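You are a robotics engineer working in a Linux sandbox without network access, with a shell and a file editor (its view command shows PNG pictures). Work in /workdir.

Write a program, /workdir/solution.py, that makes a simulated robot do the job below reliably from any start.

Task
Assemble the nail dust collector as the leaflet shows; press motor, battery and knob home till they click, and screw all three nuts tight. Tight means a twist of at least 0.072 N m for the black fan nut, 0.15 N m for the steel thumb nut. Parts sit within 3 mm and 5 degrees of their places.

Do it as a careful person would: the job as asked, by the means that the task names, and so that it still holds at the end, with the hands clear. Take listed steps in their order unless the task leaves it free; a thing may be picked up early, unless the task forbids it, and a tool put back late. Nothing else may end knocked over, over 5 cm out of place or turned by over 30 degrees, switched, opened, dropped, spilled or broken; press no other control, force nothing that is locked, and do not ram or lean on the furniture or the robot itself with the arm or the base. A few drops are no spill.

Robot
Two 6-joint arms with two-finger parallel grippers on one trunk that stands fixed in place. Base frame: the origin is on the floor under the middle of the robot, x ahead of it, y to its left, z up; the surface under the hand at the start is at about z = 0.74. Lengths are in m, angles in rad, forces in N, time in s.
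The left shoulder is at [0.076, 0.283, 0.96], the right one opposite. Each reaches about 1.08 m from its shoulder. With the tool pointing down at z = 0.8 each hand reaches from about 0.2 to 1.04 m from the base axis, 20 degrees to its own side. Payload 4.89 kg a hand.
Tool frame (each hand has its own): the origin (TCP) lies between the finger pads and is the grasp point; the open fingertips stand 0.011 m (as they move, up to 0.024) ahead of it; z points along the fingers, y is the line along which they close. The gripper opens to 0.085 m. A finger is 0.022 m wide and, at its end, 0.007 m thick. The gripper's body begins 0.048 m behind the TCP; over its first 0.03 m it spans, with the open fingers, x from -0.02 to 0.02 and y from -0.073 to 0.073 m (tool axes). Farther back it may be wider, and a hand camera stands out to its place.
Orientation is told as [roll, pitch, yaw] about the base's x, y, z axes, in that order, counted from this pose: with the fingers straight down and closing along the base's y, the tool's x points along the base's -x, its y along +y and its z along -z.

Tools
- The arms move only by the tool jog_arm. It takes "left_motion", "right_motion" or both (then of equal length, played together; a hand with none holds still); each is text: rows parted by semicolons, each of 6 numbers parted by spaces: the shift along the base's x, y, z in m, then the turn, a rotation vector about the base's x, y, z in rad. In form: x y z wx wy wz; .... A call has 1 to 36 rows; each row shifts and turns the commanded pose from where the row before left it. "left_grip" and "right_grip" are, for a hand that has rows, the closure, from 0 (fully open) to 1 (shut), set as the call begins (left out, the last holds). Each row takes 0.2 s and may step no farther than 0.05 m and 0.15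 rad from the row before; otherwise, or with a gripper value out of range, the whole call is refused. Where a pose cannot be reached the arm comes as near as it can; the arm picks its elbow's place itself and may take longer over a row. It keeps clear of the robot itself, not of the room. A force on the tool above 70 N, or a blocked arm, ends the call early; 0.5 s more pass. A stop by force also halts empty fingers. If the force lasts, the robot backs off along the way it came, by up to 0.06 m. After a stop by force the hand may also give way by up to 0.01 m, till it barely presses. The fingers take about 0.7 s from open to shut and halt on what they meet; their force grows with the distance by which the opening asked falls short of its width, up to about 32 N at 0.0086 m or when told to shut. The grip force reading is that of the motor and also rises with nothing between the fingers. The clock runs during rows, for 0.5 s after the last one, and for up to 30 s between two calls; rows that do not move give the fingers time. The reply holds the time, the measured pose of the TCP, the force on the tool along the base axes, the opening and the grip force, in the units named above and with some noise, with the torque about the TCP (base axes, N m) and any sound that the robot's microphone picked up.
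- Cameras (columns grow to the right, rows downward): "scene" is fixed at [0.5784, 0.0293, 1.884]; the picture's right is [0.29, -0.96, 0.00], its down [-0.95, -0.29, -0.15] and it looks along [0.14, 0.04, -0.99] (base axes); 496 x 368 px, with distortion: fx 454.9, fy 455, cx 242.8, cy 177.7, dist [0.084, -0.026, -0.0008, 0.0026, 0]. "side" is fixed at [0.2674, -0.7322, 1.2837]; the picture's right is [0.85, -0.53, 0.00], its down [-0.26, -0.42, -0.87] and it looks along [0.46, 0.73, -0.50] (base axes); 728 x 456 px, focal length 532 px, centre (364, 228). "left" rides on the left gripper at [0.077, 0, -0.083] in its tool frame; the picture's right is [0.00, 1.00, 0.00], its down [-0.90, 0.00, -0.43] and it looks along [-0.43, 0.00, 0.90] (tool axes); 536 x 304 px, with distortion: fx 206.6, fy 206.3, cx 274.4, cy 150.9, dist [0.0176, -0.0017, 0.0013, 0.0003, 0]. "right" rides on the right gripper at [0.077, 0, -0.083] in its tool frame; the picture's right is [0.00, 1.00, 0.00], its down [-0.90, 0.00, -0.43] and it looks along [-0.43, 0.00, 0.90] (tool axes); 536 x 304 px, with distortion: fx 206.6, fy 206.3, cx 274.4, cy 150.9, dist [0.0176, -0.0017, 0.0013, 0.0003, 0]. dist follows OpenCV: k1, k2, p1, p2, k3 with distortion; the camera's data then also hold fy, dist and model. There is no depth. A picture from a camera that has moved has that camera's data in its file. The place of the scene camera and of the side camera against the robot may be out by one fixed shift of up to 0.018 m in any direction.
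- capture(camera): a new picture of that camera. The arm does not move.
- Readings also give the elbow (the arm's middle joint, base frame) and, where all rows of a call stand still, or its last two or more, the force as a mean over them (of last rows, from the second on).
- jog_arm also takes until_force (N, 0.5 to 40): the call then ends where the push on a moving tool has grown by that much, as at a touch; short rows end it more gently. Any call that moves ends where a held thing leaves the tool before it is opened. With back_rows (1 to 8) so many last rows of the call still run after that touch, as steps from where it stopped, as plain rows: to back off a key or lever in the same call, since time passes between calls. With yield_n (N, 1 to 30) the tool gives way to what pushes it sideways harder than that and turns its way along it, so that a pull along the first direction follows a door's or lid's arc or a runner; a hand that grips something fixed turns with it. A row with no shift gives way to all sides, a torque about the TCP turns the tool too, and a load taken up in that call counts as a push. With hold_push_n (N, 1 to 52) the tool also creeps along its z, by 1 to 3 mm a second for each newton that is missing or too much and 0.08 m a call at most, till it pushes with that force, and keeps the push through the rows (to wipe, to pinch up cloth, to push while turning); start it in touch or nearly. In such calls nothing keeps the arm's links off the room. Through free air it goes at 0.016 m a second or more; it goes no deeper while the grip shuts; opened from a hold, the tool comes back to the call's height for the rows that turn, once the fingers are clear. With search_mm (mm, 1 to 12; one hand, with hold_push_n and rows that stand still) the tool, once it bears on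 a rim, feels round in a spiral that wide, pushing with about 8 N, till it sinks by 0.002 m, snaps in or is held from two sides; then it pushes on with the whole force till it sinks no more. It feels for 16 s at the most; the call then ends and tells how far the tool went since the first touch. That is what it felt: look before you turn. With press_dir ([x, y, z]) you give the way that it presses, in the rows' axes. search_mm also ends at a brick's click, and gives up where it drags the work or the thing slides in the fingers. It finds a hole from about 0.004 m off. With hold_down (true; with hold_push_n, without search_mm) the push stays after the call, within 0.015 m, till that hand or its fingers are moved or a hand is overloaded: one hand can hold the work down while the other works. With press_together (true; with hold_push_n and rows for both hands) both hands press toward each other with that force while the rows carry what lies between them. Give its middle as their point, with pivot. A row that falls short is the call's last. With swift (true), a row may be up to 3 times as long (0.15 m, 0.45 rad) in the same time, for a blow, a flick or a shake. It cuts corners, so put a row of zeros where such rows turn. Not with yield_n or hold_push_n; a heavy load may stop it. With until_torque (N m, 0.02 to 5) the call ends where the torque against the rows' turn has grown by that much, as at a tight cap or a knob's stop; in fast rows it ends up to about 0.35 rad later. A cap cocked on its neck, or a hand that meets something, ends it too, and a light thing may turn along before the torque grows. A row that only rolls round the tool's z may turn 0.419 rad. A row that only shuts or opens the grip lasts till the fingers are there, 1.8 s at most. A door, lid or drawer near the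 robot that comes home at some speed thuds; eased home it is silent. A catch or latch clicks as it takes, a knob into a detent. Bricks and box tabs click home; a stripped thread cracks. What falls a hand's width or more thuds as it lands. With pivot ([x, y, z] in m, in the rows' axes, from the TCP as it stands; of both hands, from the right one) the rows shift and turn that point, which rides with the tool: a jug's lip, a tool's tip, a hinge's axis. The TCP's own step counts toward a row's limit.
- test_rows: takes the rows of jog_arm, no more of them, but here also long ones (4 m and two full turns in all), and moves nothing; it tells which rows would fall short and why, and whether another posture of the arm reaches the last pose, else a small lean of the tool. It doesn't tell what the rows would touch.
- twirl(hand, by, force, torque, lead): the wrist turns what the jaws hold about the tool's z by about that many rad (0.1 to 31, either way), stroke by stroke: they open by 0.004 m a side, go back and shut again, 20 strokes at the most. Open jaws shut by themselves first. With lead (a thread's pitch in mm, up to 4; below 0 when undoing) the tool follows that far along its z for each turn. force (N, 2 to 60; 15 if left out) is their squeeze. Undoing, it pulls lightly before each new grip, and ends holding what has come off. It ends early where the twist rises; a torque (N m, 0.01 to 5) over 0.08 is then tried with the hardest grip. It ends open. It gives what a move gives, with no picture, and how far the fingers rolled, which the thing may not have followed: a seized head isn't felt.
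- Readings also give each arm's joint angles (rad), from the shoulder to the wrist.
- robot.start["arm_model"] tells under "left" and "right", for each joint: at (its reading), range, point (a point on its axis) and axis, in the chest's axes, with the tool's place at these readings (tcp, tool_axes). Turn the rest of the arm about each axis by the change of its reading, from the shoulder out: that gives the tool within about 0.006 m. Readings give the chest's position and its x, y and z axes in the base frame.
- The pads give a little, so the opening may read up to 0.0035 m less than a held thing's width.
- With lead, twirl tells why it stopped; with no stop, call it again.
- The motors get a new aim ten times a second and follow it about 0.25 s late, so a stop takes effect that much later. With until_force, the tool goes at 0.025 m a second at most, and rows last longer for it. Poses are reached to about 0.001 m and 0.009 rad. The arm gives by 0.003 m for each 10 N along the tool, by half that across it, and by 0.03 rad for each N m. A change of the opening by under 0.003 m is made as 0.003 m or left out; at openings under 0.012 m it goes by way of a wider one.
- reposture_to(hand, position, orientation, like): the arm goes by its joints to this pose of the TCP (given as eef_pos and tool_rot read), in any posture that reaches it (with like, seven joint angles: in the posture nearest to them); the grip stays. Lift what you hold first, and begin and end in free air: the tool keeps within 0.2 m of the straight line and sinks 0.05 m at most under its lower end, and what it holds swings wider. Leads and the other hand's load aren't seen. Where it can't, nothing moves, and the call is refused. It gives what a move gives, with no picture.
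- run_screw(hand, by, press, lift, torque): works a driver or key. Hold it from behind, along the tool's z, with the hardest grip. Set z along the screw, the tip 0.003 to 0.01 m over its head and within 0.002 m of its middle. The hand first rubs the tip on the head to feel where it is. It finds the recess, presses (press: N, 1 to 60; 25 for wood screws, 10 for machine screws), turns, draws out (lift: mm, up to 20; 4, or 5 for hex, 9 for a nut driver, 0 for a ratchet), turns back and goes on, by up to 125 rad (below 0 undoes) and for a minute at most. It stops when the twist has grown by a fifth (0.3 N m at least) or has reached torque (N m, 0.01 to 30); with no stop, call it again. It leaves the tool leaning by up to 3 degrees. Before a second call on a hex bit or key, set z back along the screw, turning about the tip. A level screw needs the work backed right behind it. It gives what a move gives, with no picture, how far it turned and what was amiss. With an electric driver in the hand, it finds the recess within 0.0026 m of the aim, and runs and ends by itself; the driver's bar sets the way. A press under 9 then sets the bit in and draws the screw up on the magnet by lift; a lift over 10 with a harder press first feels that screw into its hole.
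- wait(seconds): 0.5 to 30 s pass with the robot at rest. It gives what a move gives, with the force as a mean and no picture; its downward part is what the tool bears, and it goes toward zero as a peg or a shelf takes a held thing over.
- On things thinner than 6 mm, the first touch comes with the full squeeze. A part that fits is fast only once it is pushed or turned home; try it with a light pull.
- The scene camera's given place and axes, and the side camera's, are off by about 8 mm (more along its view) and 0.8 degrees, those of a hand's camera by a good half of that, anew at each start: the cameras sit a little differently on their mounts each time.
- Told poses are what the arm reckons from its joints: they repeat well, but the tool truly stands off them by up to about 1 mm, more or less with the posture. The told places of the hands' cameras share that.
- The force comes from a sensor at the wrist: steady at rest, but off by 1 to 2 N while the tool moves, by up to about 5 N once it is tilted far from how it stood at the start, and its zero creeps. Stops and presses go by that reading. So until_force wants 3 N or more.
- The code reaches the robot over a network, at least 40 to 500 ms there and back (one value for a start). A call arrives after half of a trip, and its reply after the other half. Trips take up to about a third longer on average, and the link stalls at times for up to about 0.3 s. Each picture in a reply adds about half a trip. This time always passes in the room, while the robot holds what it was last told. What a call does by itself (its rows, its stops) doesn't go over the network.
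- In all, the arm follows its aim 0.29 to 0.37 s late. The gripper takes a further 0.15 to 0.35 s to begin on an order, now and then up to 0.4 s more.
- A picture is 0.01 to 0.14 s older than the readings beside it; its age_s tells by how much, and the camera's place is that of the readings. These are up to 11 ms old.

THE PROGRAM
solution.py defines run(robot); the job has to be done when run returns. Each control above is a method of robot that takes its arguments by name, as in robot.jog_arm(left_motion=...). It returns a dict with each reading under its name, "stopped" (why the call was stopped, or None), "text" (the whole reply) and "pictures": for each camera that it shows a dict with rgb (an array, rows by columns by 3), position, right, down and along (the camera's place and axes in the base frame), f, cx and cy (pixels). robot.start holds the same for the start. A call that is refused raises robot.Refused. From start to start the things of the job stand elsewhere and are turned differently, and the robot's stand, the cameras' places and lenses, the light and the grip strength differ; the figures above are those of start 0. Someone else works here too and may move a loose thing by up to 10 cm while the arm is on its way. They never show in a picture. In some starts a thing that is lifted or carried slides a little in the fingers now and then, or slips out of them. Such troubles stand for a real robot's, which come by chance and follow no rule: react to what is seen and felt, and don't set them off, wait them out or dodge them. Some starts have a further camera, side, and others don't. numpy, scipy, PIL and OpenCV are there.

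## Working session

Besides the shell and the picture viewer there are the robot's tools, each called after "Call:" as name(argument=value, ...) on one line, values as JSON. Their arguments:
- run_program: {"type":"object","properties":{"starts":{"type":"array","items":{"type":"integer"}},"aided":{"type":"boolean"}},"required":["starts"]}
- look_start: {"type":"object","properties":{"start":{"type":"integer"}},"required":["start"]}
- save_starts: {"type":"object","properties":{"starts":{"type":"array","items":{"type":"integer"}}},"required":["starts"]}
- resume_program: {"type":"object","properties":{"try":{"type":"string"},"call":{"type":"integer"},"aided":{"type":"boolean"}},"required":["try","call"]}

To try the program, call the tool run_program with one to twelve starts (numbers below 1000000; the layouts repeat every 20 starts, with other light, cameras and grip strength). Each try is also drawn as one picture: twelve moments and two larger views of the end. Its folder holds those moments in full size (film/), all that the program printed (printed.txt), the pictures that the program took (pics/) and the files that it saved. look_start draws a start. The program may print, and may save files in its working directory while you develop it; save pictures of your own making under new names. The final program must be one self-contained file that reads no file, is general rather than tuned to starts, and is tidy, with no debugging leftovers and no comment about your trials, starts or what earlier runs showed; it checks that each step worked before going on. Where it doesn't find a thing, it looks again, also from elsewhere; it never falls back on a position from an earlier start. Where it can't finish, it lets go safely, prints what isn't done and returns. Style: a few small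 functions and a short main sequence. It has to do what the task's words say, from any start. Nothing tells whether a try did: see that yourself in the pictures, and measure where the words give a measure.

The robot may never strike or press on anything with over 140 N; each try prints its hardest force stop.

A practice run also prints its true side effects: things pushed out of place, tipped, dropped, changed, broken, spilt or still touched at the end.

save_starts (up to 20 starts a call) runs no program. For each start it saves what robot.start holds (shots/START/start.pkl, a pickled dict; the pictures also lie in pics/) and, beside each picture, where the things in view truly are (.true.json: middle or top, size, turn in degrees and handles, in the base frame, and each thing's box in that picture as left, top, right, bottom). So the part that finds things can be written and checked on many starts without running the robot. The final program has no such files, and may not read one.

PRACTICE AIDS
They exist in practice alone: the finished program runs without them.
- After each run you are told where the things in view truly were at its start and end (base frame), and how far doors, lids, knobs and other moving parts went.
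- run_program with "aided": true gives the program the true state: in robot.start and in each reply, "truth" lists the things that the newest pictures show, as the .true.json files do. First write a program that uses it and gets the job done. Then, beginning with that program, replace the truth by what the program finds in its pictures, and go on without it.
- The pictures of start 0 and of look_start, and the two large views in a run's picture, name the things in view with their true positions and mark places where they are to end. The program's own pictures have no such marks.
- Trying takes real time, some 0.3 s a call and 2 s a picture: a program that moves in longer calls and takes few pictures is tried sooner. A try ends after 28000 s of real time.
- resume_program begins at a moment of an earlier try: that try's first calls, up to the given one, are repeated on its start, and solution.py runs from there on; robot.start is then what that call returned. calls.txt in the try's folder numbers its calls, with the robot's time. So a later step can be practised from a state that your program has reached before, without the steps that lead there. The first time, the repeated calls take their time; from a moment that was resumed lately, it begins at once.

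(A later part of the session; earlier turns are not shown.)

```bash
cd /workdir; cat src/50_job.py
```

```text
# ---------------------------------------------------------------- taking and setting down

LEAST_PITCH, MOST_PITCH = -0.55, 0.85


@dataclass
class Grasp:
    price: float
    tool: Pose
    width: float
    square: bool = False    # the part is then held as for fitting
    opening: float = OPEN


def righting(lean):
    """The wrist's pitch that stands a load upright, or as nearly as may be."""
    return np.clip(-lean, LEAST_PITCH, MOST_PITCH)


def square_grasps(step, pose):
    period, width, up = step.kind.period, step.width * MM, pose.R[:, 2]
    if pose.tilt < (0.55 if period else 0.1):
        for angle, higher in product(np.arange(0, 6.2, period or math.pi / 12), (0, 3, 6.5)):
            y = pose.R @ turn(Z * (step.across + angle)) @ X
            tcp = pose(Z * ((step.tips + higher) * MM + tip_reach(width)))
            yield Grasp(3 * higher, Pose(tcp, np.c_[np.cross(up, y), y, -up]), width, square=True)


def slanted_grasps(kind, pose):
    """Grasps for a part that lies askew or in a cramped place, and has to be set down again first."""
    handle, up = kind.shape.solids[kind.handle], pose.R[:, 2]
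    centre = pose((handle.min(0) + handle.max(0)) / 2)
    by_its_sides = [(pose.R @ turn(Z * angle) @ X, 25) for angle in np.arange(0, 6.2, kind.period / 2 or math.pi / 12)]
    anyhow = [(y, 300) for y in unit(at(disc(1, sides=24), 0))]
    for y, base in by_its_sides + anyhow:
        yaw, width = math.atan2(-y[0], y[1]), np.ptp(pose(handle) @ y)
        for pitch in np.linspace(LEAST_PITCH, MOST_PITCH, 8) if abs(y[2]) < 0.3 and width < 0.07 else ():
            R, lean = facing(yaw, pitch), wrap(math.atan2(up @ turn(Z * yaw) @ X, up[2]) - pitch)
            price = base + 40 * abs(y[2]) + 5 * (pitch ** 2 + righting(lean) ** 2)
            price += 120 * max(0, abs(lean + righting(lean)) - 0.25)
            for depth, aside in product((6, 3, 0), (0, -4, 4, -8, 8, -12, 12)):
                tcp = centre + R @ [aside * MM, 0, depth * MM - tip_reach(width)]
                yield Grasp(price + 3 * (6 - depth) + 0.2 * aside ** 2 + 150 * (abs(aside) > 8), Pose(tcp, R), width)


def leaning(bench, hand, grasp):
    """The grasp itself and, near the wall or the end of the arm's reach, the same with the wrist leaning back."""
    yield grasp
    tool, tips = grasp.tool, grasp.tool(Z * (tip_reach(grasp.width) - 3 * MM))
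    for axis, cramped in ((X, hand.leftmost(tool) > bench.wall - 0.015), (-Y, hand.stretch(tool) > REACH)):
        for lean in (0.1, 0.2, 0.35, 0.55) if cramped else ():
            leant = Pose(tips + turn(axis * lean) @ (tool.p - tips), turn(axis * lean) @ tool.R)
            yield Grasp(grasp.price + 20 + 30 * lean + 250 * abs(leant.R[2, 1] - tool.R[2, 1]), leant, grasp.width)


def strain(bench, hand, tool):
    """A price for how near the pose is to the arm's limits and to the wall."""
    yaw = heading(tool.R)
    return (abs(yaw) + 200 * (hand.stretch(tool) > REACH) + 30 * max(0, 10 - (bench.wall - hand.leftmost(tool)) / MM)
            + 1000 * (abs(yaw) > SWING + 0.2 or abs(yaw - hand.bearing(tool)) > 2.9))


def tightness(room, wanted):
    """A price for having less room than is wanted; an overlap rules the pose out."""
    return 100 * max(0, wanted - room) / MM + 1000 * (room < -MM)


def crowding(hand, tool, opening, obstacles):
    """A price for how near the hand comes to the obstacles on its way to the pose."""
    points = np.vstack([tool(hand_points(opening)), hand.joints(tool) - Z * 0.07])
    points = np.vstack([points - tool.R[:, 2] * back for back in (0, 0.02, 0.045)])
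    rooms = [obstacle.clearance(points) for obstacle in obstacles]
    return sum(0.15 * (10 - room / MM) ** 2 + tightness(room, 1.2 * MM) for room in rooms)


def priced(bench, hand, thing, grasp, limit):
    """The grasp with a wide and with a narrow opening, at its whole price, if that may be under the limit."""
    tool, shut = grasp.tool, grasp.tool(hand_points(round(grasp.width, 3)))
    price = grasp.price + strain(bench, hand, tool) + tightness(shut[:, 2].min() - TABLE, 1.2 * MM)
    price += sum(40 for failed in bench.fumbles
                 if math.dist(failed.p, tool.p) < 5 * MM and np.linalg.norm(turn_of(failed.R.T @ tool.R)) < 0.5)
    obstacles = [other for other in bench.fixtures + bench.loose
                 if other is not thing and other.distance(tool.p[None]) < 0.25]
    for gap, extra in ((16 * MM, 0), (8 * MM, 4)) if price < limit else ():
        opening = round(min(grasp.width + gap, OPEN), 3)
        extra += tightness(thing.clearance(tool(hand_points(opening))), 0.5 * MM)
        yield replace(grasp, price=price + extra + crowding(hand, tool, opening, obstacles), opening=opening)


def best_grasp(bench, hand, step, thing):
    best = Grasp(1000, None, 0)
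    for grasp in sorted([*square_grasps(step, thing.pose), *slanted_grasps(step.kind, thing.pose)], key=lambda g: g.price):
        for way in leaning(bench, hand, grasp) if grasp.price < best.price else ():
            best = min([best, *priced(bench, hand, thing, way, best.price)], key=lambda g: g.price)
    if not best.tool:
        raise bench.fumbled(thing, hand.aim, "lies where the fingers can't get at it")
    return best


def take(bench, hand, step, thing):
    """Grips the part, after a last look from just above it; tells whether it is held as for fitting."""
    shape, grasp = thing.kind.shape, best_grasp(bench, hand, step, thing)
    tool, level = grasp.tool, abs(thing.pose.R[2, 2]) > 0.999999
    bench.travel(hand, tool.moved(-tool.R[:, 2] * 0.045), grasp.opening)
    view = hand.look()
    pose = fit([*thing.views, view], shape, thing.pose, RESTING if level else FREELY, (3, 2, 2))
    if edge_match([view], shape, pose) < 0.2:
        raise bench.fumbled(thing, tool, "is not where it was")
    shift = (pose(shape.middle) - thing.middle) * [1, 1, not level]
    tool = tool.moved(shift)
    hand.go(tool.moved(-tool.R[:, 2] * 0.035))
    if hand.feel(tool, force=6, step=4 * MM):
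        raise bench.fumbled(thing, tool, "can't be reached: the fingers met something")
    hand.go(tool)
    hand.set_opening(0)
    if not (grasp.width - 4 * MM if grasp.square else 0.6 * grasp.width) < hand.opening < grasp.width + 4 * MM:
        hand.set_opening(grasp.opening)
        raise bench.fumbled(thing, tool, "was missed")
    middle, R = tool.R.T @ (thing.middle + shift - hand.pose.p) * [1, 0, 1], tool.R.T @ thing.pose.R
    R = turn(np.cross(R[:, 2], unit(R[:, 2] * [1, 0, 1]))) @ R
    hand.load, bench.fumbles = Thing(thing.kind, Pose(middle - R @ shape.middle, R)), []
    bench.forget(thing)
    return grasp.square


def set_down(bench, hand):
    """Stands the load on a free spot, as upright as the wrist can make it."""
    load, opening = hand.load, round(min(hand.opening + 16 * MM, OPEN), 3)
    spot, up = bench.free_spot(load.kind.shape.radius), DOWN @ load.pose.R[:, 2]
    tools = [Pose(np.r_[(spot - R @ load.middle)[:2], TABLE - (hand.body() @ R[2]).min()], R)
             for R in (facing(yaw, righting(math.atan2(up[0], up[2]))) for yaw in np.linspace(-1.5, 1.5, 7))]
    tool = min(tools, key=lambda tool: strain(bench, hand, tool)
               + crowding(hand, tool, opening, bench.fixtures + bench.loose))
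    bench.travel(hand, tool.moved(Z * 0.015))
    hand.feel(tool.moved(-Z * 3 * MM), force=4)
    hand.go(hand.aim.moved(Z * 0.5 * MM))
    hand.let_go(16 * MM)
    bench.loose.append(Thing(load.kind, tool @ load.pose))
    hand.go(hand.aim.moved(-tool.R[:, 2] * 0.04), step=0.01)


def tool_over(seat, step):
    return Pose(seat(Z * ((step.tips + step.meets + 10) * MM + tip_reach(step.width * MM))), DOWN)


def fetch(bench, step):
    """Gets the part squarely into a hand that reaches its seat; returns that hand."""
    for _ in range(9):
        thing, goal = bench.whereabouts(step.kind), tool_over(bench.seat(step), step)
        there = Pose(thing.middle, DOWN)
        hand = bench.use(min(bench.hands, key=lambda hand: hand.stretch(there) + 0.2 * (hand.stretch(goal) > REACH)
                             + 10 * max(0, hand.stretch(there) - REACH + 0.04)))
        if not any(view.eye is hand for view in bench.housing.views):
            bench.see_housing(hand)
        thing = bench.inspect(hand, thing)
        if thing:
            reaches = hand.stretch(goal) <= max(REACH, min(other.stretch(goal) for other in bench.hands))
            if take(bench, hand, step, thing) and reaches:
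                return hand
            set_down(bench, hand)
    raise RuntimeError(f"the {step.name} was not found or could not be stood upright")


def draw_near(bench):
    """Where a seat is beyond both arms, slides the housing a little toward the robot by its rim."""
    beyond = max(min(hand.stretch(tool_over(bench.seat(step), step)) for hand in bench.hands) for step in STEPS) - REACH
    if beyond < -5 * MM:
        return
    rim = min((bench.housing.pose(np.array([-10, y, 80]) * MM) for y in (-69.5, 69.5)), key=lambda point: point[0])
    tool = Pose(rim, facing(wrap(bench.housing.pose.yaw, math.pi)))
    room = min(bench.housing.distance(thing.corners + X * 0.045).min() for thing in bench.loose) + 0.04
    shift = -X * np.clip(min(beyond + 0.015, room), 0, 0.04)
    hand = bench.hand
    bench.travel(hand, tool.moved(Z * 0.025), 45 * MM)
    if not hand.feel(tool):
        hand.set_opening(0)
        hand.go(hand.aim.moved(shift), step=3 * MM)
        hand.let_go(16 * MM)
        bench.housing.pose = bench.housing.pose.moved(shift)
    bench.see_housing(hand)


# ---------------------------------------------------------------- fitting

PROBES = at(np.vstack([[-0.5, 0], disc(1.5, -0.5, sides=6)]), 0)


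def check_load(hand, view):
    """Allows for a load that has slid down the fingers; one that has turned or shifted won't do."""
    shape, was = hand.load.kind.shape, view.tool @ hand.load.pose
    along_fingers = [0.15 * MM, 0.15 * MM, 5 * MM, 0.003, 0.003, 0.003]
    slid = max((fit([view], shape, was.moved(-Z * drop * MM), along_fingers, (4, 3, 2, 2)) for drop in (0, 4, 8, 12)),
               key=lambda pose: edge_match([view], shape, pose) - 5 * abs(pose.p[2] - was.p[2]))
    match, free = (edge_match([view], shape, pose) for pose in (slid, fit([view], shape, slid, FREELY)))
    if match < max(0.15, 0.45 * free):
        raise Trouble(f"the {hand.load.kind.name} has shifted in the fingers")
    if was.p[2] - slid.p[2] > 1.5 * MM:
        hand.load.pose = hand.load.pose.moved(Z * (was.p[2] - slid.p[2]))


def seated_tool(bench, hand, step):
    """The tool's pose when the load is in its seat."""
    seat, held = bench.seat(step), hand.load.pose
    yaw, period = SWING if step.twist else 0.0, step.kind.period
    if period:
        yaw += wrap(seat.yaw - Pose(None, DOWN @ held.R).yaw - yaw, period)
    return Pose(seat.p - facing(yaw) @ held.p, facing(yaw))


def height(hand, tool):
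    return (hand.pose.p[2] - tool.p[2]) / MM


def misfit(hand, why):
    """The trouble with a load that won't go on; a two-faced one is then taken to be upside down."""
    if hand.load.kind.two_faced:
        hand.load = hand.load.flipped()
    return Trouble(f"the {hand.load.kind.name} {why}")


def lower(hand, step, tool):
    """Lowers the load from just over its seat until it touches; returns the height at which it did."""
    for _ in range(2):
        hand.go(tool.moved(Z * (step.meets + 5) * MM), step=5 * MM)
    hand.feel(tool.moved(-Z * 3 * MM))
    return height(hand, tool)


def probe_in(hand, step, tool):
    """Tries a nut at one place after another; it is lifted in between, so as not to drag the work."""
    for aside in PROBES @ tool.R.T:
        if lower(hand, step, tool.moved(aside)) > step.rests + 2:
            hand.push(5)
        if height(hand, tool) < step.rests + 2.4:
            return
        hand.go(hand.aim.moved(Z * 6 * MM))


def search_in(hand, step, tool):
    if step.rests + 2 < lower(hand, step, tool) < step.meets - 2.5:
        hand.push(12 if step.click else 7)
    if height(hand, tool) > step.rests + 2:
        hand.push(12 if step.click else 5, search_mm=4)


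def bring_in(bench, hand, step):
    """Lowers the load into its guide, feeling round for it if need be; returns the seated tool pose."""
    for attempt in range(3):
        bench.travel(hand, seated_tool(bench, hand, step).moved(Z * (step.meets + 18) * MM))
        view = hand.look()
        check_load(hand, view)
        view.blank(view.tool(hand.load.corners))
        if step.kind.shape.radius < 0.06 and not (
                bench.refit_housing([view, *bench.housing.views * (not attempt)], 0.25) or bench.refit_housing([view], 0.33)):
            raise Trouble("the housing is not where it was")
        tool = seated_tool(bench, hand, step)
        if step.click:
            hand.sounds.clear()
        (probe_in if step.twist and attempt < 2 else search_in)(hand, step, tool)
        if height(hand, tool) < step.rests + 2.4:
            return tool
        hand.go(hand.aim.moved(Z * (step.meets + 18 - height(hand, tool)) * MM), step=4 * MM)
    raise misfit(hand, "does not find its way in")


def press_home(hand):
    """Presses down what the fingers hold until a catch takes and stays shut; tells whether it did."""
    for force in (30, 45, 45):
        hand.press(force)
        if hand.sounds[-1:] == ["snap"]:
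            load = hand.let_go()
            if hand.sounds[-1] == "snap":
                return True
            hand.set_opening(0)
            hand.load = load
    return False


def press_motor_again(hand):
    """From the fan nut, reaches down to the impeller's hub and presses the motor home through it."""
    hand.set_opening(34 * MM)
    hand.feel(hand.aim.moved(-Z * 15 * MM))
    hand.set_opening(0)
    if not press_home(hand):
        hand.let_go()
        print("The motor's catch may be open.")


def tighten(hand, step, zero):
    """Turns the nut on in small steps until the twist is well over its due; tells whether it got there."""
    felt = [0, 0, 0]
    while len(felt) < 24 and sorted(felt)[-3] < 1.5 * step.twist and (len(felt) < 12 or max(felt) > 0.06):
        hand.roll(0.7 * step.twist)
        felt.append(hand.twist - zero)
    return sorted(felt)[-3] > 1.1 * step.twist


def screw(hand, step, tool):
    """Runs the nut down stroke by stroke, bearing on it and following its sideways pull, and tightens it."""
    if height(hand, tool) < 1.8:
        raise misfit(hand, "slides over the thread")
    axis = hand.pose(hand.load.pose.p)
    grip = Pose(np.r_[axis[:2], tool(hand.load.pose.p)[2] + (step.tips + 2.5) * MM + tip_reach(step.width * MM)], tool.R)
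    for _ in range(18):
        seated = hand.roll(heading(hand.aim.R) + SWING, until_torque=0.08, hold_push_n=10, yield_n=2)
        grip = grip.moved((hand.pose.p - grip.p) * [0.5, 0.5, 0])
        hand.let_go()
        hand.go(Pose(grip.p, facing(heading(hand.aim.R))))
        hand.roll(heading(hand.aim.R) - SWING)
        hand.go(grip)
        zero = hand.rest_twist() if seated else 0
        hand.set_opening(0)
        if abs(hand.opening - step.width * MM) > 3 * MM:
            hand.set_opening((step.width + 8) * MM)
            raise Trouble(f"the {step.name} is off its thread", Thing(step.kind, upright(*axis)))
        if seated and tighten(hand, step, zero):
            hand.let_go()
            return
    if hand.feel(grip.moved(Z * 0.012), force=4):
        print(f"The {step.name} is on its thread but may not be tight.")
        hand.let_go()
        return
    hand.load = Thing(step.kind, grip.inverse() @ upright(*axis))
    raise misfit(hand, "does not take the thread")


def check_place(bench, hand, step):
    """Looks at a part that lies loosely in its place, and takes it again if it is off."""
    views = bench.see_housing(hand)
    seat, shape = bench.seat(step), step.kind.shape
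    starts = [seat.turned(Z * yaw) for yaw in (np.arange(0, step.kind.period, 0.15) if step.kind.period < 1 else [0])]
    pose = max((fit(views, shape, start, FREELY) for start in starts), key=lambda pose: edge_match(views, shape, pose))
    off = seat.inverse() @ pose
    if edge_match(views, shape, pose) < 0.25:
        raise Trouble(f"the {step.name} is not in its place")
    if np.linalg.norm(off.p[:2]) > 2.4 * MM or off.p[2] > 4 * MM or off.tilt > 0.07:
        take(bench, hand, step, Thing(step.kind, pose, views=views))
        raise Trouble(f"the {step.name} sat askew")


def back_off(bench, trouble):
    """Gets the hand out of what it was doing, and stands its load on the table."""
    hand, bench.housing.views = bench.hand, ()
    bench.loose += filter(None, [trouble.dropped])
    hand.jog([STILL] * 3)
    if hand.load:
        set_down(bench, hand)
    elif hand.aim.p[2] < OVER_ALL:
        hand.go(hand.aim.moved(-hand.aim.R[:, 2] * 0.02), step=5 * MM)


def put_in(bench, hand, step):
    tool = bring_in(bench, hand, step)
    if step.twist:
        screw(hand, step, tool)
    elif not step.click:
        hand.let_go()
        return check_place(bench, hand, step)
    elif not press_home(hand):
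        raise misfit(hand, "does not click")
    if step.name == "fan_nut" and hand.sounds[-1:] == ["pop"]:
        press_motor_again(hand)
    bench.see_housing(hand)


def install(bench, step):
    last = None
    for _ in range(12):
        try:
            if last:
                back_off(bench, last)
            put_in(bench, fetch(bench, step), step)
            return bench.record(step)
        except Trouble as trouble:
            last = trouble
    raise last


def finish(bench):
    """Lets go of anything still held and takes the hands away."""
    for hand in sorted(bench.hands, key=lambda hand: hand is not bench.hand) * 2:
        try:
            if hand.load:
                set_down(bench, hand)
            bench.park(hand)
        except Trouble as trouble:
            print(f"While clearing the {hand.side} hand: {trouble}.")


def run(robot):
    bench = Bench(robot)
    try:
        bench.get_to_know()
        draw_near(bench)
        for step in STEPS:
            install(bench, step)
    except Exception as trouble:
        print(f"Stopped: {trouble}. Not fitted:", ", ".join(step.name for step in STEPS[len(bench.done):]))
    finish(bench)
```

```bash
cd /workdir; cat src/40_bench.py
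```

```text
# ---------------------------------------------------------------- what stands where

OVER_ALL = TABLE + 0.12
HIGH = TABLE + 0.31
AROUND_HOUSING = [((0, 0.08), 0.22, 0, 0.1), ((0, -0.08), 0.22, 0, 0.1), ((0, 0), 0.2, -1.4, 0),
                  ((0, 0), 0.2, 0, -0.45), ((0, 0), 0.2, 1.4, 0.3), ((0.02, 0), 0.18, 0, 0.44)]
AROUND_PART = [(0.9, -0.25), (-0.9, -0.25), (0, 0.25), (1.4, 0.15), (-1.4, 0.15), (0, 0.6),
               (2.0, -0.1), (-2.0, -0.1), (0.2, -0.15), (0.7, 0.4), (-0.7, 0.4)]


class Bench:
    """The table as last seen, and the moves that need to know of it."""

    def __init__(self, robot):
        sounds = []
        self.hands = [Hand(robot, side, sounds) for side in ("right", "left")]
        self.hand = self.housing = self.leaflet = None
        self.boards, self.loose, self.done, self.decoys, self.fumbles = [], [], [], [], []
        self.wall, self.surveys = math.inf, 0

    @property
    def fixtures(self):
        return [thing for thing in (self.housing, self.leaflet, *self.boards) if thing]

    def seat(self, step):
        return self.housing.pose @ upright(*np.multiply(step.seat, MM))

    def park(self, hand):
        self.travel(hand, Pose(np.array([0.45, 0.38 * hand.sign, HIGH]), DOWN), OPEN)

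    def use(self, hand):
        if self.hand not in (None, hand):
            self.park(self.hand)
        self.hand = hand
        return hand

    def rise(self, points):
        """How far the points have to go up, or may come down, to pass just over what is near them."""
        shortfall = TABLE - points[:, 2].min()
        for thing in [self.housing, *self.boards, *self.loose]:
            near = beyond(ConvexHull(thing.corners[:, :2]).equations, points[:, :2]) < 0.025
            shortfall = max(shortfall, thing.top - points[near, 2].min(initial=math.inf))
        return shortfall + 0.015

    def way(self, hand, corners):
        """Poses along the corners: an empty hand goes over everything, a load no higher than it must."""
        body, poses = hand.body(), hand.poses_along(corners, 0.02 if hand.load else 0.035)
        over_all = max([OVER_ALL, *(thing.top + 0.015 for thing in self.loose)])
        needed = [pose.p[2] + (self.rise(pose(body)) if hand.load else max(0, over_all - pose(body)[:, 2].min()))
                  for pose in poses]
        heights = np.minimum(np.maximum.accumulate(needed), np.maximum.accumulate(needed[::-1])[::-1])
        return [pose.moved(Z * (z - pose.p[2])) for pose, z in zip(poses, heights)]

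    def travel(self, hand, goal, opening=None):
        """Takes the hand to the goal by a short and low way that keeps clear of the leaflet."""
        def price(way):
            room = np.array([self.leaflet.distance(pose(hand.body())).min() for pose in way])
            return 1000 * (0.02 - room).clip(0).sum() + sum(pose.p[2] - TABLE for pose in way)

        ways = [self.way(hand, [hand.aim.moved(-X * back), goal.moved(-X * back), goal]) for back in (0, 0.05, 0.12)]
        way = min(ways, key=price) if self.leaflet else ways[0]
        if way[0].p[2] > hand.aim.p[2] + MM:
            hand.go(way[0], step=0.015)
        hand.go(*way[1:], step=0.025 if hand.load else 0.045, opening=opening)
        if abs(way[-1].p[2] - goal.p[2]) > MM:
            hand.go(goal, step=0.015)

    def look_from(self, hand, pose):
        while hand.leftmost(pose) > self.wall - 0.025:
            pose = pose.moved(-Y * 0.005)
        pose = hand.within_reach(pose)
        while self.leaflet and self.leaflet.distance(pose(hand_points(OPEN))).min() < 0.02:
            pose = pose.moved([-0.01, 0, 0.005])
        self.travel(hand, pose, OPEN)
        return hand.look()

    def screened(self, views):
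        """The pictures, marked as taken with the housing standing where it does."""
        for view in views:
            view.screen = self.housing
        return views

    def look_at(self, hand, point, distance, yaw, pitch):
        R = facing(yaw, pitch)
        return self.look_from(hand, Pose(point - R @ CAMERA(Z * distance), R))

    def look_down(self, hand, places, yaw=0.0):
        return [self.look_from(hand, Pose(np.array([np.clip(x, 0.33, 0.82), y * hand.sign, HIGH]), facing(yaw, 0.15)))
                for x, y in places]

    def find_housing(self, hand):
        kind = self.housing.kind if self.housing else KINDS["housing"]
        for y, yaw in ((0.1, 0), (0.0, 0.5), (0.05, -0.5)):
            views = self.look_down(hand, [(x, y) for x in (0.45, 0.62, 0.79)], yaw)
            found = recognise(views, kind, [[0.3, -0.35], [1.1, 0.35]], floors=[TABLE], least=0.45)
            if found:
                self.housing = replace(found, pose=upright(*found.pose.p[:2], TABLE, found.pose.yaw), views=())
                return
        raise Trouble("the housing is not to be seen")

    def find_wall(self, hand):
        """The wall at the table's left end shows as a dark seam."""
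        x, ys = self.housing.pose.p[0], np.arange(0.4, 0.85, 0.002)
        view, = self.look_down(hand, [(x - 0.22, 0.27)])
        grid = np.stack(np.meshgrid(np.arange(x - 0.3, x + 0.05, 0.005), ys, TABLE), -1).reshape(-1, 3)
        px = view.project(grid).reshape(len(ys), -1, 2)
        light, seen = np.log(view.sample(view.image, px).mean(2)), view.sample(view.free, px, cv2.BORDER_CONSTANT)
        dip = ((np.minimum(light[12:], light[:-12]) - light[6:-6]).clip(-0.03, 0.03) * seen[12:] * seen[:-12]).mean(1)
        if dip.max() > 0.005:
            self.wall = ys[6 + dip.argmax()]

    def calibrate(self, hand):
        """Learns how the hand's camera sits on its mount, from pictures all round the housing; returns their match."""
        middle = self.housing.pose(Z * 0.06)
        views = [self.look_at(hand, middle + [x, y * hand.sign, 0], *how) for (x, y), *how in AROUND_HOUSING]
        fits = []
        for depth in (0, 0.01, -0.01):
            hand.mount, pose = upright(0, 0, depth), self.housing.pose
            for _ in range(2):
                pose = fit(views, HOUSING, pose, ON_TABLE, (14, 12, 10, 8, 6, 4, 3, 2, 2, 2), eye=hand)
            fits.append((edge_match(views, HOUSING, pose), hand.mount, pose))
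        match, hand.mount, pose = max(fits, key=lambda found: found[0])
        self.housing = replace(self.housing, pose=upright(*pose.p[:2], TABLE, pose.yaw), views=views[2:])
        return match

    def refit_housing(self, views, least):
        """Follows the housing where it has slid a little; tells whether it was made out."""
        shape, was = self.housing.kind.shape, self.housing.pose
        turns = [turn(Z * yaw) @ was.R for yaw in np.arange(-0.12, 0.13, 0.03)]
        pose = max((fit(views, shape, start, RESTING, (7, 5, 4, 3, 2, 2))
                    for start in [was, *guesses(views, shape, turns, self.housing.middle, 0.02, [TABLE])[:2]]),
                   key=lambda pose: edge_match(views, shape, pose))
        matches = [edge_match([view], shape, pose) for view in views]
        if min(matches) < 0.25 or np.mean(matches) < least:
            return False
        self.housing = replace(self.housing, pose=upright(*pose.p[:2], TABLE, pose.yaw), views=views)
        return True

    def see_housing(self, hand):
        """Looks where exactly the housing stands now; returns the pictures."""
        for least in (0.42, 0.25, 0.25):
            views = [self.look_at(hand, self.housing.pose(Z * 0.06), 0.21, *how) for how in ((0.7, 0), (-0.7, 0.3))]
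            if self.refit_housing(views, least):
                return views
            self.find_housing(hand)
        raise Trouble("the housing is not to be made out")

    def survey(self, hand):
        x, shift = self.housing.pose.p[0], 0.03 * (self.surveys % 3)
        places = [(x - 0.25, 0.36), (x - 0.07, 0.4), (x + 0.12, 0.36), (x + 0.12, 0.12), (x - 0.07, 0.08), (x - 0.25, 0.12)]
        return self.screened(self.look_down(hand, np.add(places, [-shift, shift])))

    def find_leaflet(self, views):
        kind, point = KINDS["leaflet"], self.housing.pose.p + [0.25, 0, 0.1]
        near = sorted(views, key=lambda view: np.linalg.norm(view.tool.p - point))[:4]
        facing_us = [turn(Z * (yaw - math.pi / 2)) for yaw in np.arange(-0.3, 0.31, 0.02)]
        poses = [fit(near, kind.shape, pose, ON_TABLE, (9, 7, 5, 4, 3, 2, 2))
                 for pose in guesses(near, kind.shape, facing_us, point, 0.16, [TABLE])[:3]]
        self.leaflet = best_of(Thing(kind, pose, edge_match(near, kind.shape, pose)) for pose in poses)

    def find_boards(self, views):
        for side in (-0.68, 0.68):
            half = self.housing.pose.p[:2] + np.sort([[-0.36, 0], [0.28, side]], axis=0)
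            self.boards += filter(None, [recognise(views, KINDS["board"], half, floors=[TABLE])])

    def known_besides(self, kind):
        return [self.leaflet, *self.loose, *(decoy for decoy in self.decoys[-2:] if decoy.kind is kind)]

    def take_stock(self, views):
        """Finds the parts that are still to be fitted."""
        self.loose, self.surveys = [], self.surveys + 1
        area = self.housing.pose.p[:2] + [[-0.36, -0.68], [0.28, 0.68]]
        for step in sorted(STEPS[len(self.done):], key=lambda step: list(KINDS).index(step.name)):
            others = [self.housing, *self.known_besides(step.kind)]
            self.loose += filter(None, [recognise(views, step.kind, area, others, least=0.22)])

    def get_to_know(self):
        for hand in self.hands:
            self.park(hand)
        views = []
        for hand in self.hands:
            self.use(hand)
            if not self.housing:
                self.find_housing(hand)
            if self.calibrate(hand) < 0.52:
                hand.mount = upright(0, 0, 0)
                self.find_housing(hand)
                if self.calibrate(hand) < 0.4:
                    raise Trouble(f"the {hand.side} camera does not make out the housing")
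            if hand.side == "left":
                self.find_wall(hand)
            views += self.survey(hand)
        self.find_leaflet(views)
        self.find_boards(views)
        self.take_stock(views)

    def whereabouts(self, kind):
        """The likeliest place of such a part; where the table shows none, it may lie on the housing."""
        if all(thing.kind is not kind for thing in self.loose):
            order = sorted(self.hands, key=lambda hand: hand is not self.hand)
            self.take_stock([view for hand in order for view in self.survey(self.use(hand))])
        things = [thing for thing in self.loose if thing.kind is kind]
        if not things:
            self.decoys = []
        return max(things, key=lambda thing: thing.score or 1, default=Thing(kind, self.housing.pose.moved(Z * DECK * MM)))

    def forget(self, thing):
        self.loose = [other for other in self.loose if other is not thing]

    def look_round(self, hand, thing, skip):
        """Three pictures of the thing's place, from sides where the housing doesn't hide it."""
        for z in (0.08, 0.11) if thing.kind.large and thing.middle[2] > TABLE + 0.05 else (0.015, 0.045, 0.11):
            point = np.r_[thing.middle[:2], TABLE + z]
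            sides = [how for how in AROUND_PART if not self.housing.hides(point, point - facing(*how) @ CAMERA.R[:, 2])]
            if len(sides) > 2:
                break
        return self.screened([self.look_at(hand, point, 0.23, *sides[(3 * skip + i) % len(sides)]) for i in range(3)])

    def fallen(self, views, thing, place):
        """Yields matches for a small part that may have fallen on or into something near the place."""
        kind = thing.kind
        others = self.known_besides(kind) + [Thing(kind, self.seat(step)) for step in self.done if step.kind is kind]
        for host in (self.housing, *self.loose):
            for shelf in host.kind.shelves if host.distance(place[None]) < (0 if thing.score else 0.05) else ():
                yield recognise(views, kind, [host.corners.min(0), host.corners.max(0)],
                                [other for other in others if other is not host], [host.pose.p[2] + shelf * MM], 0.45)

    def search(self, views, thing):
        """The thing where it was or near there: on the table, or else on or in something that stands there."""
        kind, place, step = thing.kind, np.r_[thing.middle[:2], TABLE + 4 * MM], STEPS[len(self.done)]
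        area, seat = place[:2] + [[-0.15], [0.15]], self.seat(step).moved(Z * step.rests * MM)
        floors = FLOORS if any(board.distance(place[None]) < 0 for board in self.boards) else FLOORS[::-1]
        found = judged(views, kind, thing.pose, floors)
        if found.score < SURE:
            found = best_of([found, recognise(views, kind, area, [self.housing, *self.known_besides(kind)], floors)])
        if found.score < SURE and kind.large:
            found = best_of([found, tumbled(views, kind, area)])
        elif found.score < 0.45:
            found = best_of([found, judged(views, kind, seat), *self.fallen(views, thing, place)])
        turned_over = kind.two_faced and not thing.score and found.pose.R[:, 2] @ thing.pose.R[:, 2] < -0.1
        return found.flipped() if turned_over else found

    def inspect(self, hand, thing):
        """Looks at a loose thing from close by; returns it as it lies now, or None."""
        self.forget(thing)
        misses, guess = len(self.fumbles), thing
        for _ in range(4):
            seen = self.search(self.look_round(hand, guess, misses), guess)
            if seen.score < LIKELY:
                misses, guess = misses + 1, thing
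            elif math.dist(seen.middle[:2], guess.middle[:2]) > 0.03:
                guess = replace(seen, score=thing.score)
            else:
                self.loose.append(seen)
                return seen
        self.decoys += [thing] * bool(thing.score)
        return None

    def fumbled(self, thing, tool, why):
        """Notes a grasp that failed; after three, the thing is taken to be something else."""
        self.fumbles.append(tool)
        if len(self.fumbles) % 3 == 0:
            self.forget(thing)
            self.decoys.append(thing)
        return Trouble(f"the {thing.kind.name} {why}")

    def free_spot(self, radius):
        """A place in front of the housing with room for a thing of this radius."""
        x, y, _ = self.housing.pose.p
        spots = np.mgrid[x - 0.3 + radius:x - 0.1:0.01, y - 0.18:y + 0.18:0.01, TABLE:TABLE + 1].reshape(3, -1).T
        room = np.min([thing.distance(spots + Z * 4 * MM) for thing in self.fixtures + self.loose], axis=0)
        return spots[np.argmax(room.clip(0, radius + 0.07) - 0.1 * abs(spots[:, 1]) - 0.02 * abs(spots[:, 0] - x + 0.21))]

    def record(self, step):
        """From now on the part belongs to the housing's shape."""
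        self.done.append(step)
        kind, part, seat = self.housing.kind, step.kind, upright(*np.multiply(step.seat, MM))
        shape, solids = kind.shape, [seat(solid) for solid in part.shape.solids]
        if part.name == "grille":
            shape = Shape(shape.solids + solids, shape.marks + [seat(mark) for mark in part.shape.marks], shape.screens, 3)
        else:
            screens = [solids.pop(part.handle), *([np.vstack(solids)] if solids else [])]
            shape = Shape(shape.solids, shape.marks, shape.screens + screens, 3)
        uncovered = [z for z in kind.shelves if z > step.seat[2] or not part.shelves]
        shelves = (*uncovered, *(step.seat[2] + z for z in part.shelves))
        self.housing = replace(self.housing, kind=replace(kind, shape=shape, shelves=shelves))
```

```bash
cd /workdir; cat src/10_geometry.py src/22_find.py src/25_models.py
```

```text
import math
from dataclasses import dataclass, replace
from functools import cache, cached_property
from itertools import product

import cv2
import numpy as np
from scipy.optimize import differential_evolution
from scipy.spatial import ConvexHull
from scipy.spatial.transform import Rotation

MM = 0.001
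X, Y, Z = np.eye(3)


# ---------------------------------------------------------------- geometry

def turn(vector):
    return Rotation.from_rotvec(vector).as_matrix()


def turn_of(matrix):
    return Rotation.from_matrix(matrix).as_rotvec()


def unit(v):
    return v / (np.linalg.norm(v, axis=-1, keepdims=True) + 1e-12)


def wrap(angle, period=2 * math.pi):
    return (angle + period / 2) % period - period / 2


@dataclass
class Pose:
    p: np.ndarray
    R: np.ndarray

    def __call__(self, points):
        return np.asarray(points) @ self.R.T + self.p

    def __matmul__(self, other):
        return Pose(self(other.p), self.R @ other.R)

    def inverse(self):
        return Pose(-self.p @ self.R, self.R.T)

    def moved(self, shift):
        return Pose(self.p + shift, self.R)

    def turned(self, vector):
        return Pose(self.p, turn(vector) @ self.R)

    @property
    def yaw(self):
        return math.atan2(self.R[1, 0] - self.R[0, 1], self.R[0, 0] + self.R[1, 1])

    @property
    def tilt(self):
        return math.acos(np.clip(self.R[2, 2], -1, 1))


def upright(x, y, z, yaw=0.0):
    return Pose(np.array([x, y, z], float), turn(Z * yaw))


def disc(radius, x=0, y=0, sides=28):
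    a = np.arange(sides) * 2 * math.pi / sides
    return np.c_[x + radius * np.cos(a), y + radius * np.sin(a)]


def plate(length, width, x=0, y=0, corner=0, steps=5):
    """A rectangle's outline, its corners cut (steps=1) or rounded."""
    a = np.linspace(0, math.pi / 2, steps + 1 if corner else 1)
    q = np.c_[length / 2 + corner * (np.cos(a) - 1), width / 2 + corner * (np.sin(a) - 1)]
    return np.vstack([q, q[::-1] * [-1, 1], -q, q[::-1] * [1, -1]]) + [x, y]


def at(outline, z):
    return np.c_[outline, np.full(len(outline), z)] * MM


def prism(outline, low, high):
    return np.vstack([at(outline, low), at(outline, high)])


def beyond(planes, points):
    return (points @ planes[:, :-1].T + planes[:, -1]).max(1)


class Shape:
    """A thing's edges, from convex solids and flat marks; screens only hide edges."""

    def __init__(self, solids=(), marks=(), screens=(), spacing=1.5):
        self.solids, self.marks, self.screens = list(solids), list(marks), list(screens)
        edges, self.hulls = [], []
        for k, points in enumerate([*solids, *screens]):
            hull = ConvexHull(points)
            self.hulls.append(np.unique(hull.equations.round(7), axis=0))
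            normals = hull.equations[:, :3]
            for i, j in np.argwhere(hull.neighbors > np.arange(len(normals))[:, None]):
                a, b = points[np.delete(hull.simplices[i], j)]
                n, m = normals[i], normals[hull.neighbors[i, j]]
                if k < len(solids) and n @ m < 0.9999:
                    edges.append((a, b, n, m))
        for mark in marks:
            n = unit(np.cross(mark[1] - mark[0], mark[2] - mark[1]))
            edges += [(a, b, n, n) for a, b in zip(mark, np.roll(mark, -1, 0))]
        rows = []
        for a, b, n, m in edges:
            length = np.linalg.norm(b - a)
            count = max(1, round(length / (spacing * MM)))
            rows += [np.r_[a + (b - a) * (i + 0.5) / count, (b - a) / length, n, m, length / count]
                     for i in range(count)]
        self.points, self.tangents, self.n, self.m, self.lengths = np.hsplit(np.array(rows), [3, 6, 9, 12])
        crease = (self.n * self.m).sum(1)
        self.sharp = (crease < 0.8) | (crease > 0.9999)
        self.corners = np.vstack([*solids, *screens, *marks])
        self.bounds = np.unique(ConvexHull(self.corners).equations.round(7), axis=0)
        self.middle = (self.corners.min(0) + self.corners.max(0)) / 2
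        self.radius = np.linalg.norm((self.corners - self.middle)[:, :2], axis=1).max()

    def distance(self, points):
        """How far the points are outside the shape's convex wrapping."""
        return beyond(self.bounds, points)

    def clearance(self, points):
        """The least distance of the points from the solids themselves, 0.01 at most."""
        near = points[self.distance(points) < 0.01]
        return min(beyond(planes, near).min(initial=0.01) for planes in self.hulls)

    def hides(self, points, eye, depth=0.4 * MM):
        rays, hidden = unit(eye - points), np.zeros(len(points), bool)
        for planes in self.hulls:
            slope = rays @ planes[:, :3].T
            t = -(points @ planes[:, :3].T + planes[:, 3]) / np.where(abs(slope) < 1e-9, 1e-9, slope)
            enter = np.where(slope <= -1e-9, t, 0).max(1).clip(0)
            hidden |= np.where(slope > -1e-9, t, 9).min(1) - enter > depth
        return hidden

    def visible(self, eye, most=9999):
        rays = unit(eye - self.points)
        front, other = (self.n * rays).sum(1) > 0.03, (self.m * rays).sum(1) > 0.03
        index = np.flatnonzero((front ^ other) | (front & self.sharp))
        index = index[::len(index) // most + 1]
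        return index[~self.hides(self.points[index] + rays[index] * 0.2 * MM, eye)]


# ---------------------------------------------------------------- finding things

TABLE = 0.74
FLOORS = (TABLE + 8 * MM, TABLE)
LIKELY, SURE = 0.33, 0.62
FREELY = [5 * MM, 5 * MM, 4 * MM, 0.2, 0.2, 0.2]
RESTING = [5 * MM, 5 * MM, 0.2 * MM, 0.001, 0.001, 0.2]
ON_TABLE = [0.01, 0.01, 0.02 * MM, 0.0001, 0.0001, 0.1]


@dataclass(eq=False)
class Kind:
    name: str
    shape: Shape
    colour: str
    period: float = 0.0         # the least turn that leaves it unchanged; 0 if it is round
    leans: tuple = (0,)         # the tilts at which it is sought
    handle: int = 0             # which of its solids the fingers take
    two_faced: bool = False     # it looks much the same upside down
    share: float = 0.2          # how much of its outline has its colour, at the least
    shelves: tuple = ()         # heights at which another thing may come to lie on it

    @property
    def large(self):
        return self.shape.radius > 0.045

    def attitudes(self, lean):
        """The ways in which it may lie at that lean."""
        step = min(0.5, 6 * MM / self.shape.radius)
        return [turn(Z * yaw) @ turn(Y * lean) @ turn(Z * side)
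                for side in np.arange(0, self.period * bool(lean) or 0.1, math.pi / 4)
                for yaw in np.arange(0, 2 * math.pi if lean else self.period or 0.1, step)]


@dataclass(eq=False)
class Thing:
    kind: Kind
    pose: Pose
    score: float = 0.0
    views: tuple = ()

    @property
    def middle(self):
        return self.pose(self.kind.shape.middle)

    @property
    def corners(self):
        return self.pose(self.kind.shape.corners)

    @property
    def top(self):
        return self.corners[:, 2].max()

    def distance(self, points):
        return self.kind.shape.distance(self.pose.inverse()(points))

    def clearance(self, points):
        return self.kind.shape.clearance(self.pose.inverse()(points))

    def hides(self, point, eye):
        return self.kind.shape.hides(*(self.pose.inverse()(p) for p in ([point], eye)))[0]

    def flipped(self):
        return replace(self, pose=self.pose @ Pose(2 * self.kind.shape.middle, turn(X * math.pi)))


def best_views(views, point, count=3):
    def merit(view):
        ray = point - view.pose.p
        in_picture = view.sees(view.project(point + at(disc(15, sides=6), 0))).mean()
        return view.shows(point) * in_picture * -ray[2] / (ray @ ray)
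    return [view for view in sorted(views, key=merit, reverse=True)[:count] if merit(view) > 0]


def patches(views, kind, area, height):
    """Places in the area where the kind's colour makes a patch of about its size, with their strength, strongest first."""
    size = min(kind.shape.radius, 0.1)
    cell = max(2.5 * MM, size / 10)
    grid = np.mgrid[area[0][0]:area[1][0]:cell, area[0][1]:area[1][1]:cell, height:height + 1].T[0]
    total, weight = np.zeros((2, *grid.shape[:2]))
    for view in views:
        px, ray = view.project(grid.reshape(-1, 3)).reshape(len(grid), -1, 2), grid - view.pose.p
        trust = view.sample(view.free, px, cv2.BORDER_CONSTANT) * (ray[..., 2] / (ray * ray).sum(2)) ** 4
        total += trust * view.sample(view.colours[kind.colour], px) / 255
        weight += trust
    inner, outer = (cv2.GaussianBlur(total / (weight + 1e-3), (0, 0), k * size / cell) for k in (0.5, 1.2))
    response, window = inner - 0.8 * outer, np.ones((2 * round(size / cell) + 1,) * 2, np.uint8)
    peaks = (response == cv2.dilate(response, window)) & (response > 0.03)
    return sorted(zip(grid[peaks], response[peaks]), key=lambda pair: -pair[1])


def slide_scores(views, shape, pose, shifts):
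    """How well the pictures bear out the shape's edges, for each shift of its pose."""
    total, seen = np.zeros(len(shifts)), np.full(len(shifts), 25.0)
    for view in views:
        camera = view.pose
        index, relative = shape.visible(pose.inverse()(camera.p), 70), camera.inverse() @ pose
        local = relative(shape.points[index])
        px = view.pixels(local)
        along = view.pixels(local + shape.tangents[index] @ relative.R.T * MM) - px
        way = np.round(np.arctan2(along[:, 1], along[:, 0]) * 8 / math.pi).astype(int) % 8
        x, y, z = local.T.astype(np.float32)[:, None] + (shifts @ camera.R).T.astype(np.float32)[..., None]
        warp = (px + 1.5 - local[:, :2] / local[:, 2:] * view.f).astype(np.float32)
        u, v = ((w / z.clip(0.01) * view.f[i] + warp[:, i]).clip(0, view.free.shape[1 - i] + 1).astype(int)
                for i, w in enumerate((x, y)))
        total += view.edges[way, v, u].sum(1)
        seen += np.pad(view.free, 1)[v, u].sum(1)
    return total / seen


def guesses(views, shape, attitudes, point, span, floors):
    """Poses near the point that rest on one of the floors, the best borne out first."""
    steps = np.arange(-span, span, 1.6 * np.linalg.norm(point - views[0].pose.p) / views[0].f[0])
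    shifts = np.stack(np.meshgrid(steps, steps, floors), -1).reshape(-1, 3) - floors[0] * Z
    scored = []
    for R in attitudes:
        pose = Pose(np.r_[(point - R @ shape.middle)[:2], floors[0] - (shape.corners @ R[2]).min(initial=0)], R)
        scores = slide_scores(views, shape, pose, shifts)
        scored.append((scores.max(), pose.moved(shifts[scores.argmax()])))
    return [pose for _, pose in sorted(scored, key=lambda pair: -pair[0])]


def judged(views, kind, pose, floors=FLOORS):
    """The thing as fitted from this pose on, with its score; level if it may be, on the first floor if in doubt."""
    shape = kind.shape
    pose = fit(views, shape, pose, FREELY, (9, 7, 5, 4, 3, 2, 2) if shape.radius > 0.06 else (4, 3, 2, 2, 2))
    match = edge_match(views, shape, pose)
    if pose.tilt < 0.4:
        floor = min(floors, key=lambda z: abs(z - pose.p[2]) + 3 * MM * (z != floors[0]))
        level = upright(*pose(shape.middle)[:2], floor, pose.yaw)
        refitted = fit(views, shape, level, RESTING, (3, 2, 2))
        if 1.12 * edge_match(views, shape, refitted) > match:
            pose, match = upright(*refitted.p[:2], floor, refitted.yaw), 1.12 * edge_match(views, shape, refitted)
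        elif pose.tilt * shape.radius < 2.2 * MM and abs(pose.p[2] - floor) < 5 * MM:
            pose = level
    thing = Thing(kind, pose, views=views)
    masks = [view.silhouette(thing.corners) & view.free for view in views]
    share = sum((view.colours[kind.colour] * mask).sum() for view, mask in zip(views, masks)) / (np.sum(masks) + 1) / 255
    witnesses = sum(view.shows(thing.middle + Z * (thing.top - thing.middle[2]) / 2) for view in views)
    return replace(thing, score=match * min(1, share / kind.share) * min(1, 0.7 * witnesses))


def best_of(things):
    return max(filter(None, things), key=lambda thing: thing.score, default=None)


def recognise(views, kind, area, others=(), floors=FLOORS, least=LIKELY):
    """The best match for the kind in the area, apart from the other things, or None."""
    def vacant(point):
        return all(other.distance(point[None]) > 4 * MM for other in others)

    shape, merits = kind.shape, {}
    places = [place for place in patches(views, kind, area, np.mean(floors) + shape.middle[2]) if vacant(place[0])]
    for point, strength in places[:6]:
        near = best_views(views, point)
        for lean in kind.leans if near else ():
            for pose in guesses(near, shape, kind.attitudes(lean), point, 6 * MM + 0.65 * shape.radius, floors)[:3]:
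                thing = judged(near, kind, pose, floors)
                if thing.score > least and vacant(thing.middle):
                    merits[thing] = thing.score * strength ** 0.5
            if merits and best_of(merits).score > SURE + 0.12 * (lean != kind.leans[-1]):
                return best_of(merits)
    return max(merits, key=merits.get, default=None)


def blots(view, colour):
    """Where the picture has the colour, with each patch filled out to its convex outline."""
    mask = cv2.morphologyEx(np.uint8(view.colours[colour] > 127) & view.free, cv2.MORPH_OPEN, np.ones((2, 2)))
    for contour in cv2.findContours(mask, cv2.RETR_EXTERNAL, cv2.CHAIN_APPROX_SIMPLE)[0]:
        cv2.fillConvexPoly(mask, cv2.convexHull(contour), 1)
    return mask


def enclosed(view, row_sums, clouds):
    """For each cloud of points, the sum over the pixels within its outline, from running sums along the rows."""
    px = view.project(clouds.reshape(-1, 3)).reshape(len(clouds), -1, 2).clip(0, view.free.shape[::-1])
    rim = np.take_along_axis(px, (px @ disc(1, sides=16).T).argmax(1)[..., None], 1)
    sides = np.roll(rim, -1, 1) - rim
    return sum(view.sample(row_sums, rim + sides * t) * sides[..., 1] for t in np.arange(0.1, 1, 0.2)).sum(1) / 5


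def tumbled(views, kind, area):
    """A large part at any height and tilt: its outline is first laid over its colour, then fitted to the edges."""
    shape = kind.shape
    points = shape.corners[ConvexHull(shape.corners).vertices] - shape.middle
    gains = [np.cumsum((blots(view, kind.colour) - 0.4) * view.free, 1, np.float32) for view in views]

    def attitude(angles):
        return turn(angles * [1, 1, 0]) @ turn(angles * Z)

    def miss(x):
        clouds = points @ attitude(x[3:].T).swapaxes(1, 2) + x[:3].T[:, None]
        return 3e5 * (TABLE - clouds[..., 2]).clip(0).max(1) - sum(enclosed(*pair, clouds) for pair in zip(views, gains))

    bounds = [*area.T, (TABLE, TABLE + 0.13), (-1.6, 1.6), (-1.6, 1.6), (-3.2, 3.2)]
    x = differential_evolution(miss, bounds, strategy="currenttobest1bin", maxiter=150, popsize=25, tol=0,
                               recombination=0.9, seed=0, polish=False, updating="deferred", vectorized=True).x
    yaws = np.arange(0, kind.period, 0.11) if kind.period < 1 else (0, math.pi / 2)
    turns = [attitude(x[3:]) @ turn(X * flip) @ turn(Z * yaw) for flip, yaw in product((0, math.pi), yaws)]
    best = best_of(judged(views, kind, Pose(x[:3] - R @ shape.middle - Z * lower, R))
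                   for R, lower in product(turns, (0, 7 * MM)))
    return best_of([best, judged(views, kind, best.pose)])


# ---------------------------------------------------------------- the kit (mm, z up from each foot)

WELL, BAY, DIAL, STUD_Y, DECK = (-42, 0), (72.4, 23.6), (72.1, -54.9), 73, 70

DECK_MARKS = [at(plate(224, 164, corner=10), DECK), at(plate(40.2, 60.2, *BAY), DECK)] + [
    at(disc(1.2, DIAL[0] + 18 * math.cos(a), DIAL[1] + 18 * math.sin(a), 8), DECK)
    for a in np.radians([-30, 10, 50, 90, 130])]
WELL_MARKS = [at(plate(124.3, 124.3, *WELL), DECK)]
SOCKET_MARKS = [at(plate(47, 47, *WELL, 10.8, 1), 9), at(plate(38.3, 38.3, *WELL, 8.2, 1), 9)]
WELL_WALLS = [prism(plate(10, 130, WELL[0] + s * 62), 2, 61) for s in (-1, 1)] + [
    prism(plate(130, 10, WELL[0], s * 62), 2, 61) for s in (-1, 1)]
STUDS = [prism(disc(2.5, WELL[0], s * STUD_Y, 12), DECK, 99) for s in (-1, 1)]
CASE = [prism(plate(*block), 0, DECK)
        for block in ((7.6, 164, -108.2), (91.6, 164, 66.2), (224, 19.6, 0, -72.2), (224, 19.6, 0, 72.2))]
HOUSING = Shape(STUDS, DECK_MARKS + WELL_MARKS + SOCKET_MARKS, WELL_WALLS + CASE, spacing=3)
BLADE = np.array([[25, 6.5, 11.8], [25, -6.5, 0], [51.7, -11, 0], [51.7, 11, 11.8]])
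BLADES = [np.vstack([BLADE + [0, 0.6, -0.6], BLADE - [0, 0.6, -0.6]]) * MM @ turn(Z * k * math.pi / 4)
          for k in range(8)]
SLOPE = Pose(np.zeros(3), turn(X * math.pi / 3))
PANELS = [SLOPE(at(plate(100.5, 88, 100.5 * i - 151, 88 * j + 52), 0)) for i in range(4) for j in range(3)]
SHEET = SLOPE(at(plate(420, 303, 0, 151.5), 0))
ANY_LEAN = (0, 0.6, math.pi / 2)


def bore(radius, low, high):
    return [at(disc(radius, sides=14), high), at(disc(radius, sides=14), low)[::-1]]


SHAPES = dict(
    housing=HOUSING,
    leaflet=Shape([], [SHEET, *PANELS], [np.vstack([SHEET, at(plate(420, 193, 0, 96.5), 0)])], 10),
    board=Shape([prism(plate(260, 260, corner=6), 0, 8)], spacing=6),
    grille=Shape([prism(plate(140, 164, corner=9), 0, 20), prism(plate(47, 14.5), 20, 33)],
                 [at(plate(126, 126), 20)] + [at(disc(2.8, 0, s * STUD_Y, 14), 20) for s in (-1, 1)], spacing=3),
    filter=Shape([prism(plate(124, 124), 0, 11.5), prism(plate(14, 40), 11.5, 23.5)],
                 [at(plate(49, 112, s * 31.5), 11.5) for s in (-1, 1)], spacing=3),
    impeller=Shape([prism(disc(26), 0, 11), prism(disc(12.6), 11, 25.5), *BLADES], bore(2.6, 0, 25.5), spacing=2.5),
    pad=Shape([np.vstack([prism(plate(55.5, 95.5, corner=11.7), 0.8, 18), at(plate(46.8, 86.5, corner=7.7), 28)])],
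              spacing=2),
    battery=Shape([prism(plate(37.8, 59.8), 1.8, 42.5)], [at(plate(26.9, 45), 44.5)], spacing=2),
    motor=Shape([prism(plate(37.6, 37.6, corner=8, steps=1), 0, 16), prism(disc(2.5, sides=12), 18, 43)],
                [at(disc(11.7), 18)]),
    knob=Shape([prism(disc(12.7), 0, 15)]),
    fan_nut=Shape([prism(disc(9.7), 1.2, 13)], bore(3.1, 1.2, 13)),
    thumb_nut=Shape([np.vstack([at(disc(11.6), 0.3), at(disc(11.1), 13)])], bore(2.8, 0.3, 13)))

# The parts are sought in this order, the least mistakable first.
KINDS = {name: Kind(name, SHAPES[name], *looks, **more) for name, looks, more in [
    ("housing", ("white", 2 * math.pi), dict(shelves=(3, 10, DECK + 1))),
    ("leaflet", ("white", 2 * math.pi), {}),
    ("board", ("wood", math.pi / 2), {}),
    ("grille", ("copper", math.pi, (0, 0.5)), dict(handle=1, shelves=(20,))),
    ("filter", ("green", math.pi, (0, 0.6)), dict(handle=1, shelves=(11.5,))),
    ("impeller", ("blue", math.pi / 4, (0, 0.6)), dict(handle=1, shelves=(11.8,))),
    ("pad", ("pink", math.pi, (0, 0.2, 0.8, math.pi / 2)), dict(shelves=(28,))),
    ("battery", ("battery", math.pi, (0, 0.35, math.pi / 2)), dict(two_faced=True)),
    ("motor", ("steel", math.pi / 2, (0, 0.3, math.pi / 2, 2.12)), dict(share=0.1)),
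    ("knob", ("copper", 0, ANY_LEAN), dict(two_faced=True)),
    ("fan_nut", ("black", 0, ANY_LEAN), dict(two_faced=True, share=0.5)),
    ("thumb_nut", ("steel", 0, ANY_LEAN), dict(two_faced=True))]}


@dataclass(eq=False)
class Step:
    """One part of the leaflet's order. Lengths are in mm."""
    name: str
    seat: tuple         # its foot in the housing's frame
    width: float        # between the fingers
    tips: float         # the fingertips above its foot
    meets: float        # how far above the seat it may first touch
    rests: float = 0    # how far above the seat it stops once it has found its way in
    across: float = 0   # the way the fingers close, from its own x (rad)
    click: bool = False
    twist: float = 0    # the least twist of a tight nut (N m)

    @property
    def kind(self):
        return KINDS[self.name]


STEPS = [Step("motor", (*WELL, 7), 38, 8, 6, 1.5, click=True),
         Step("impeller", (*WELL, 16.5), 25.6, 14, 28),
         Step("fan_nut", (*WELL, 42.5), 19.8, 3, 9, 4.5, twist=0.072),
         Step("filter", (*WELL, 61.3), 14, 13, 9),
         Step("grille", (*WELL, DECK), 14, 22, 30, across=math.pi / 2),
         Step("thumb_nut", (WELL[0], -STUD_Y, 90), 24, 2.5, 10, 4.5, twist=0.15),
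         Step("thumb_nut", (WELL[0], STUD_Y, 90), 24, 2.5, 10, 4.5, twist=0.15),
         Step("battery", (*BAY, 40), 38, 33, 30, 10, click=True),
         Step("pad", (*BAY, DECK), 56, 10, 1),
         Step("knob", (*DIAL, DECK), 26, 5, 11, 2, click=True)]
```

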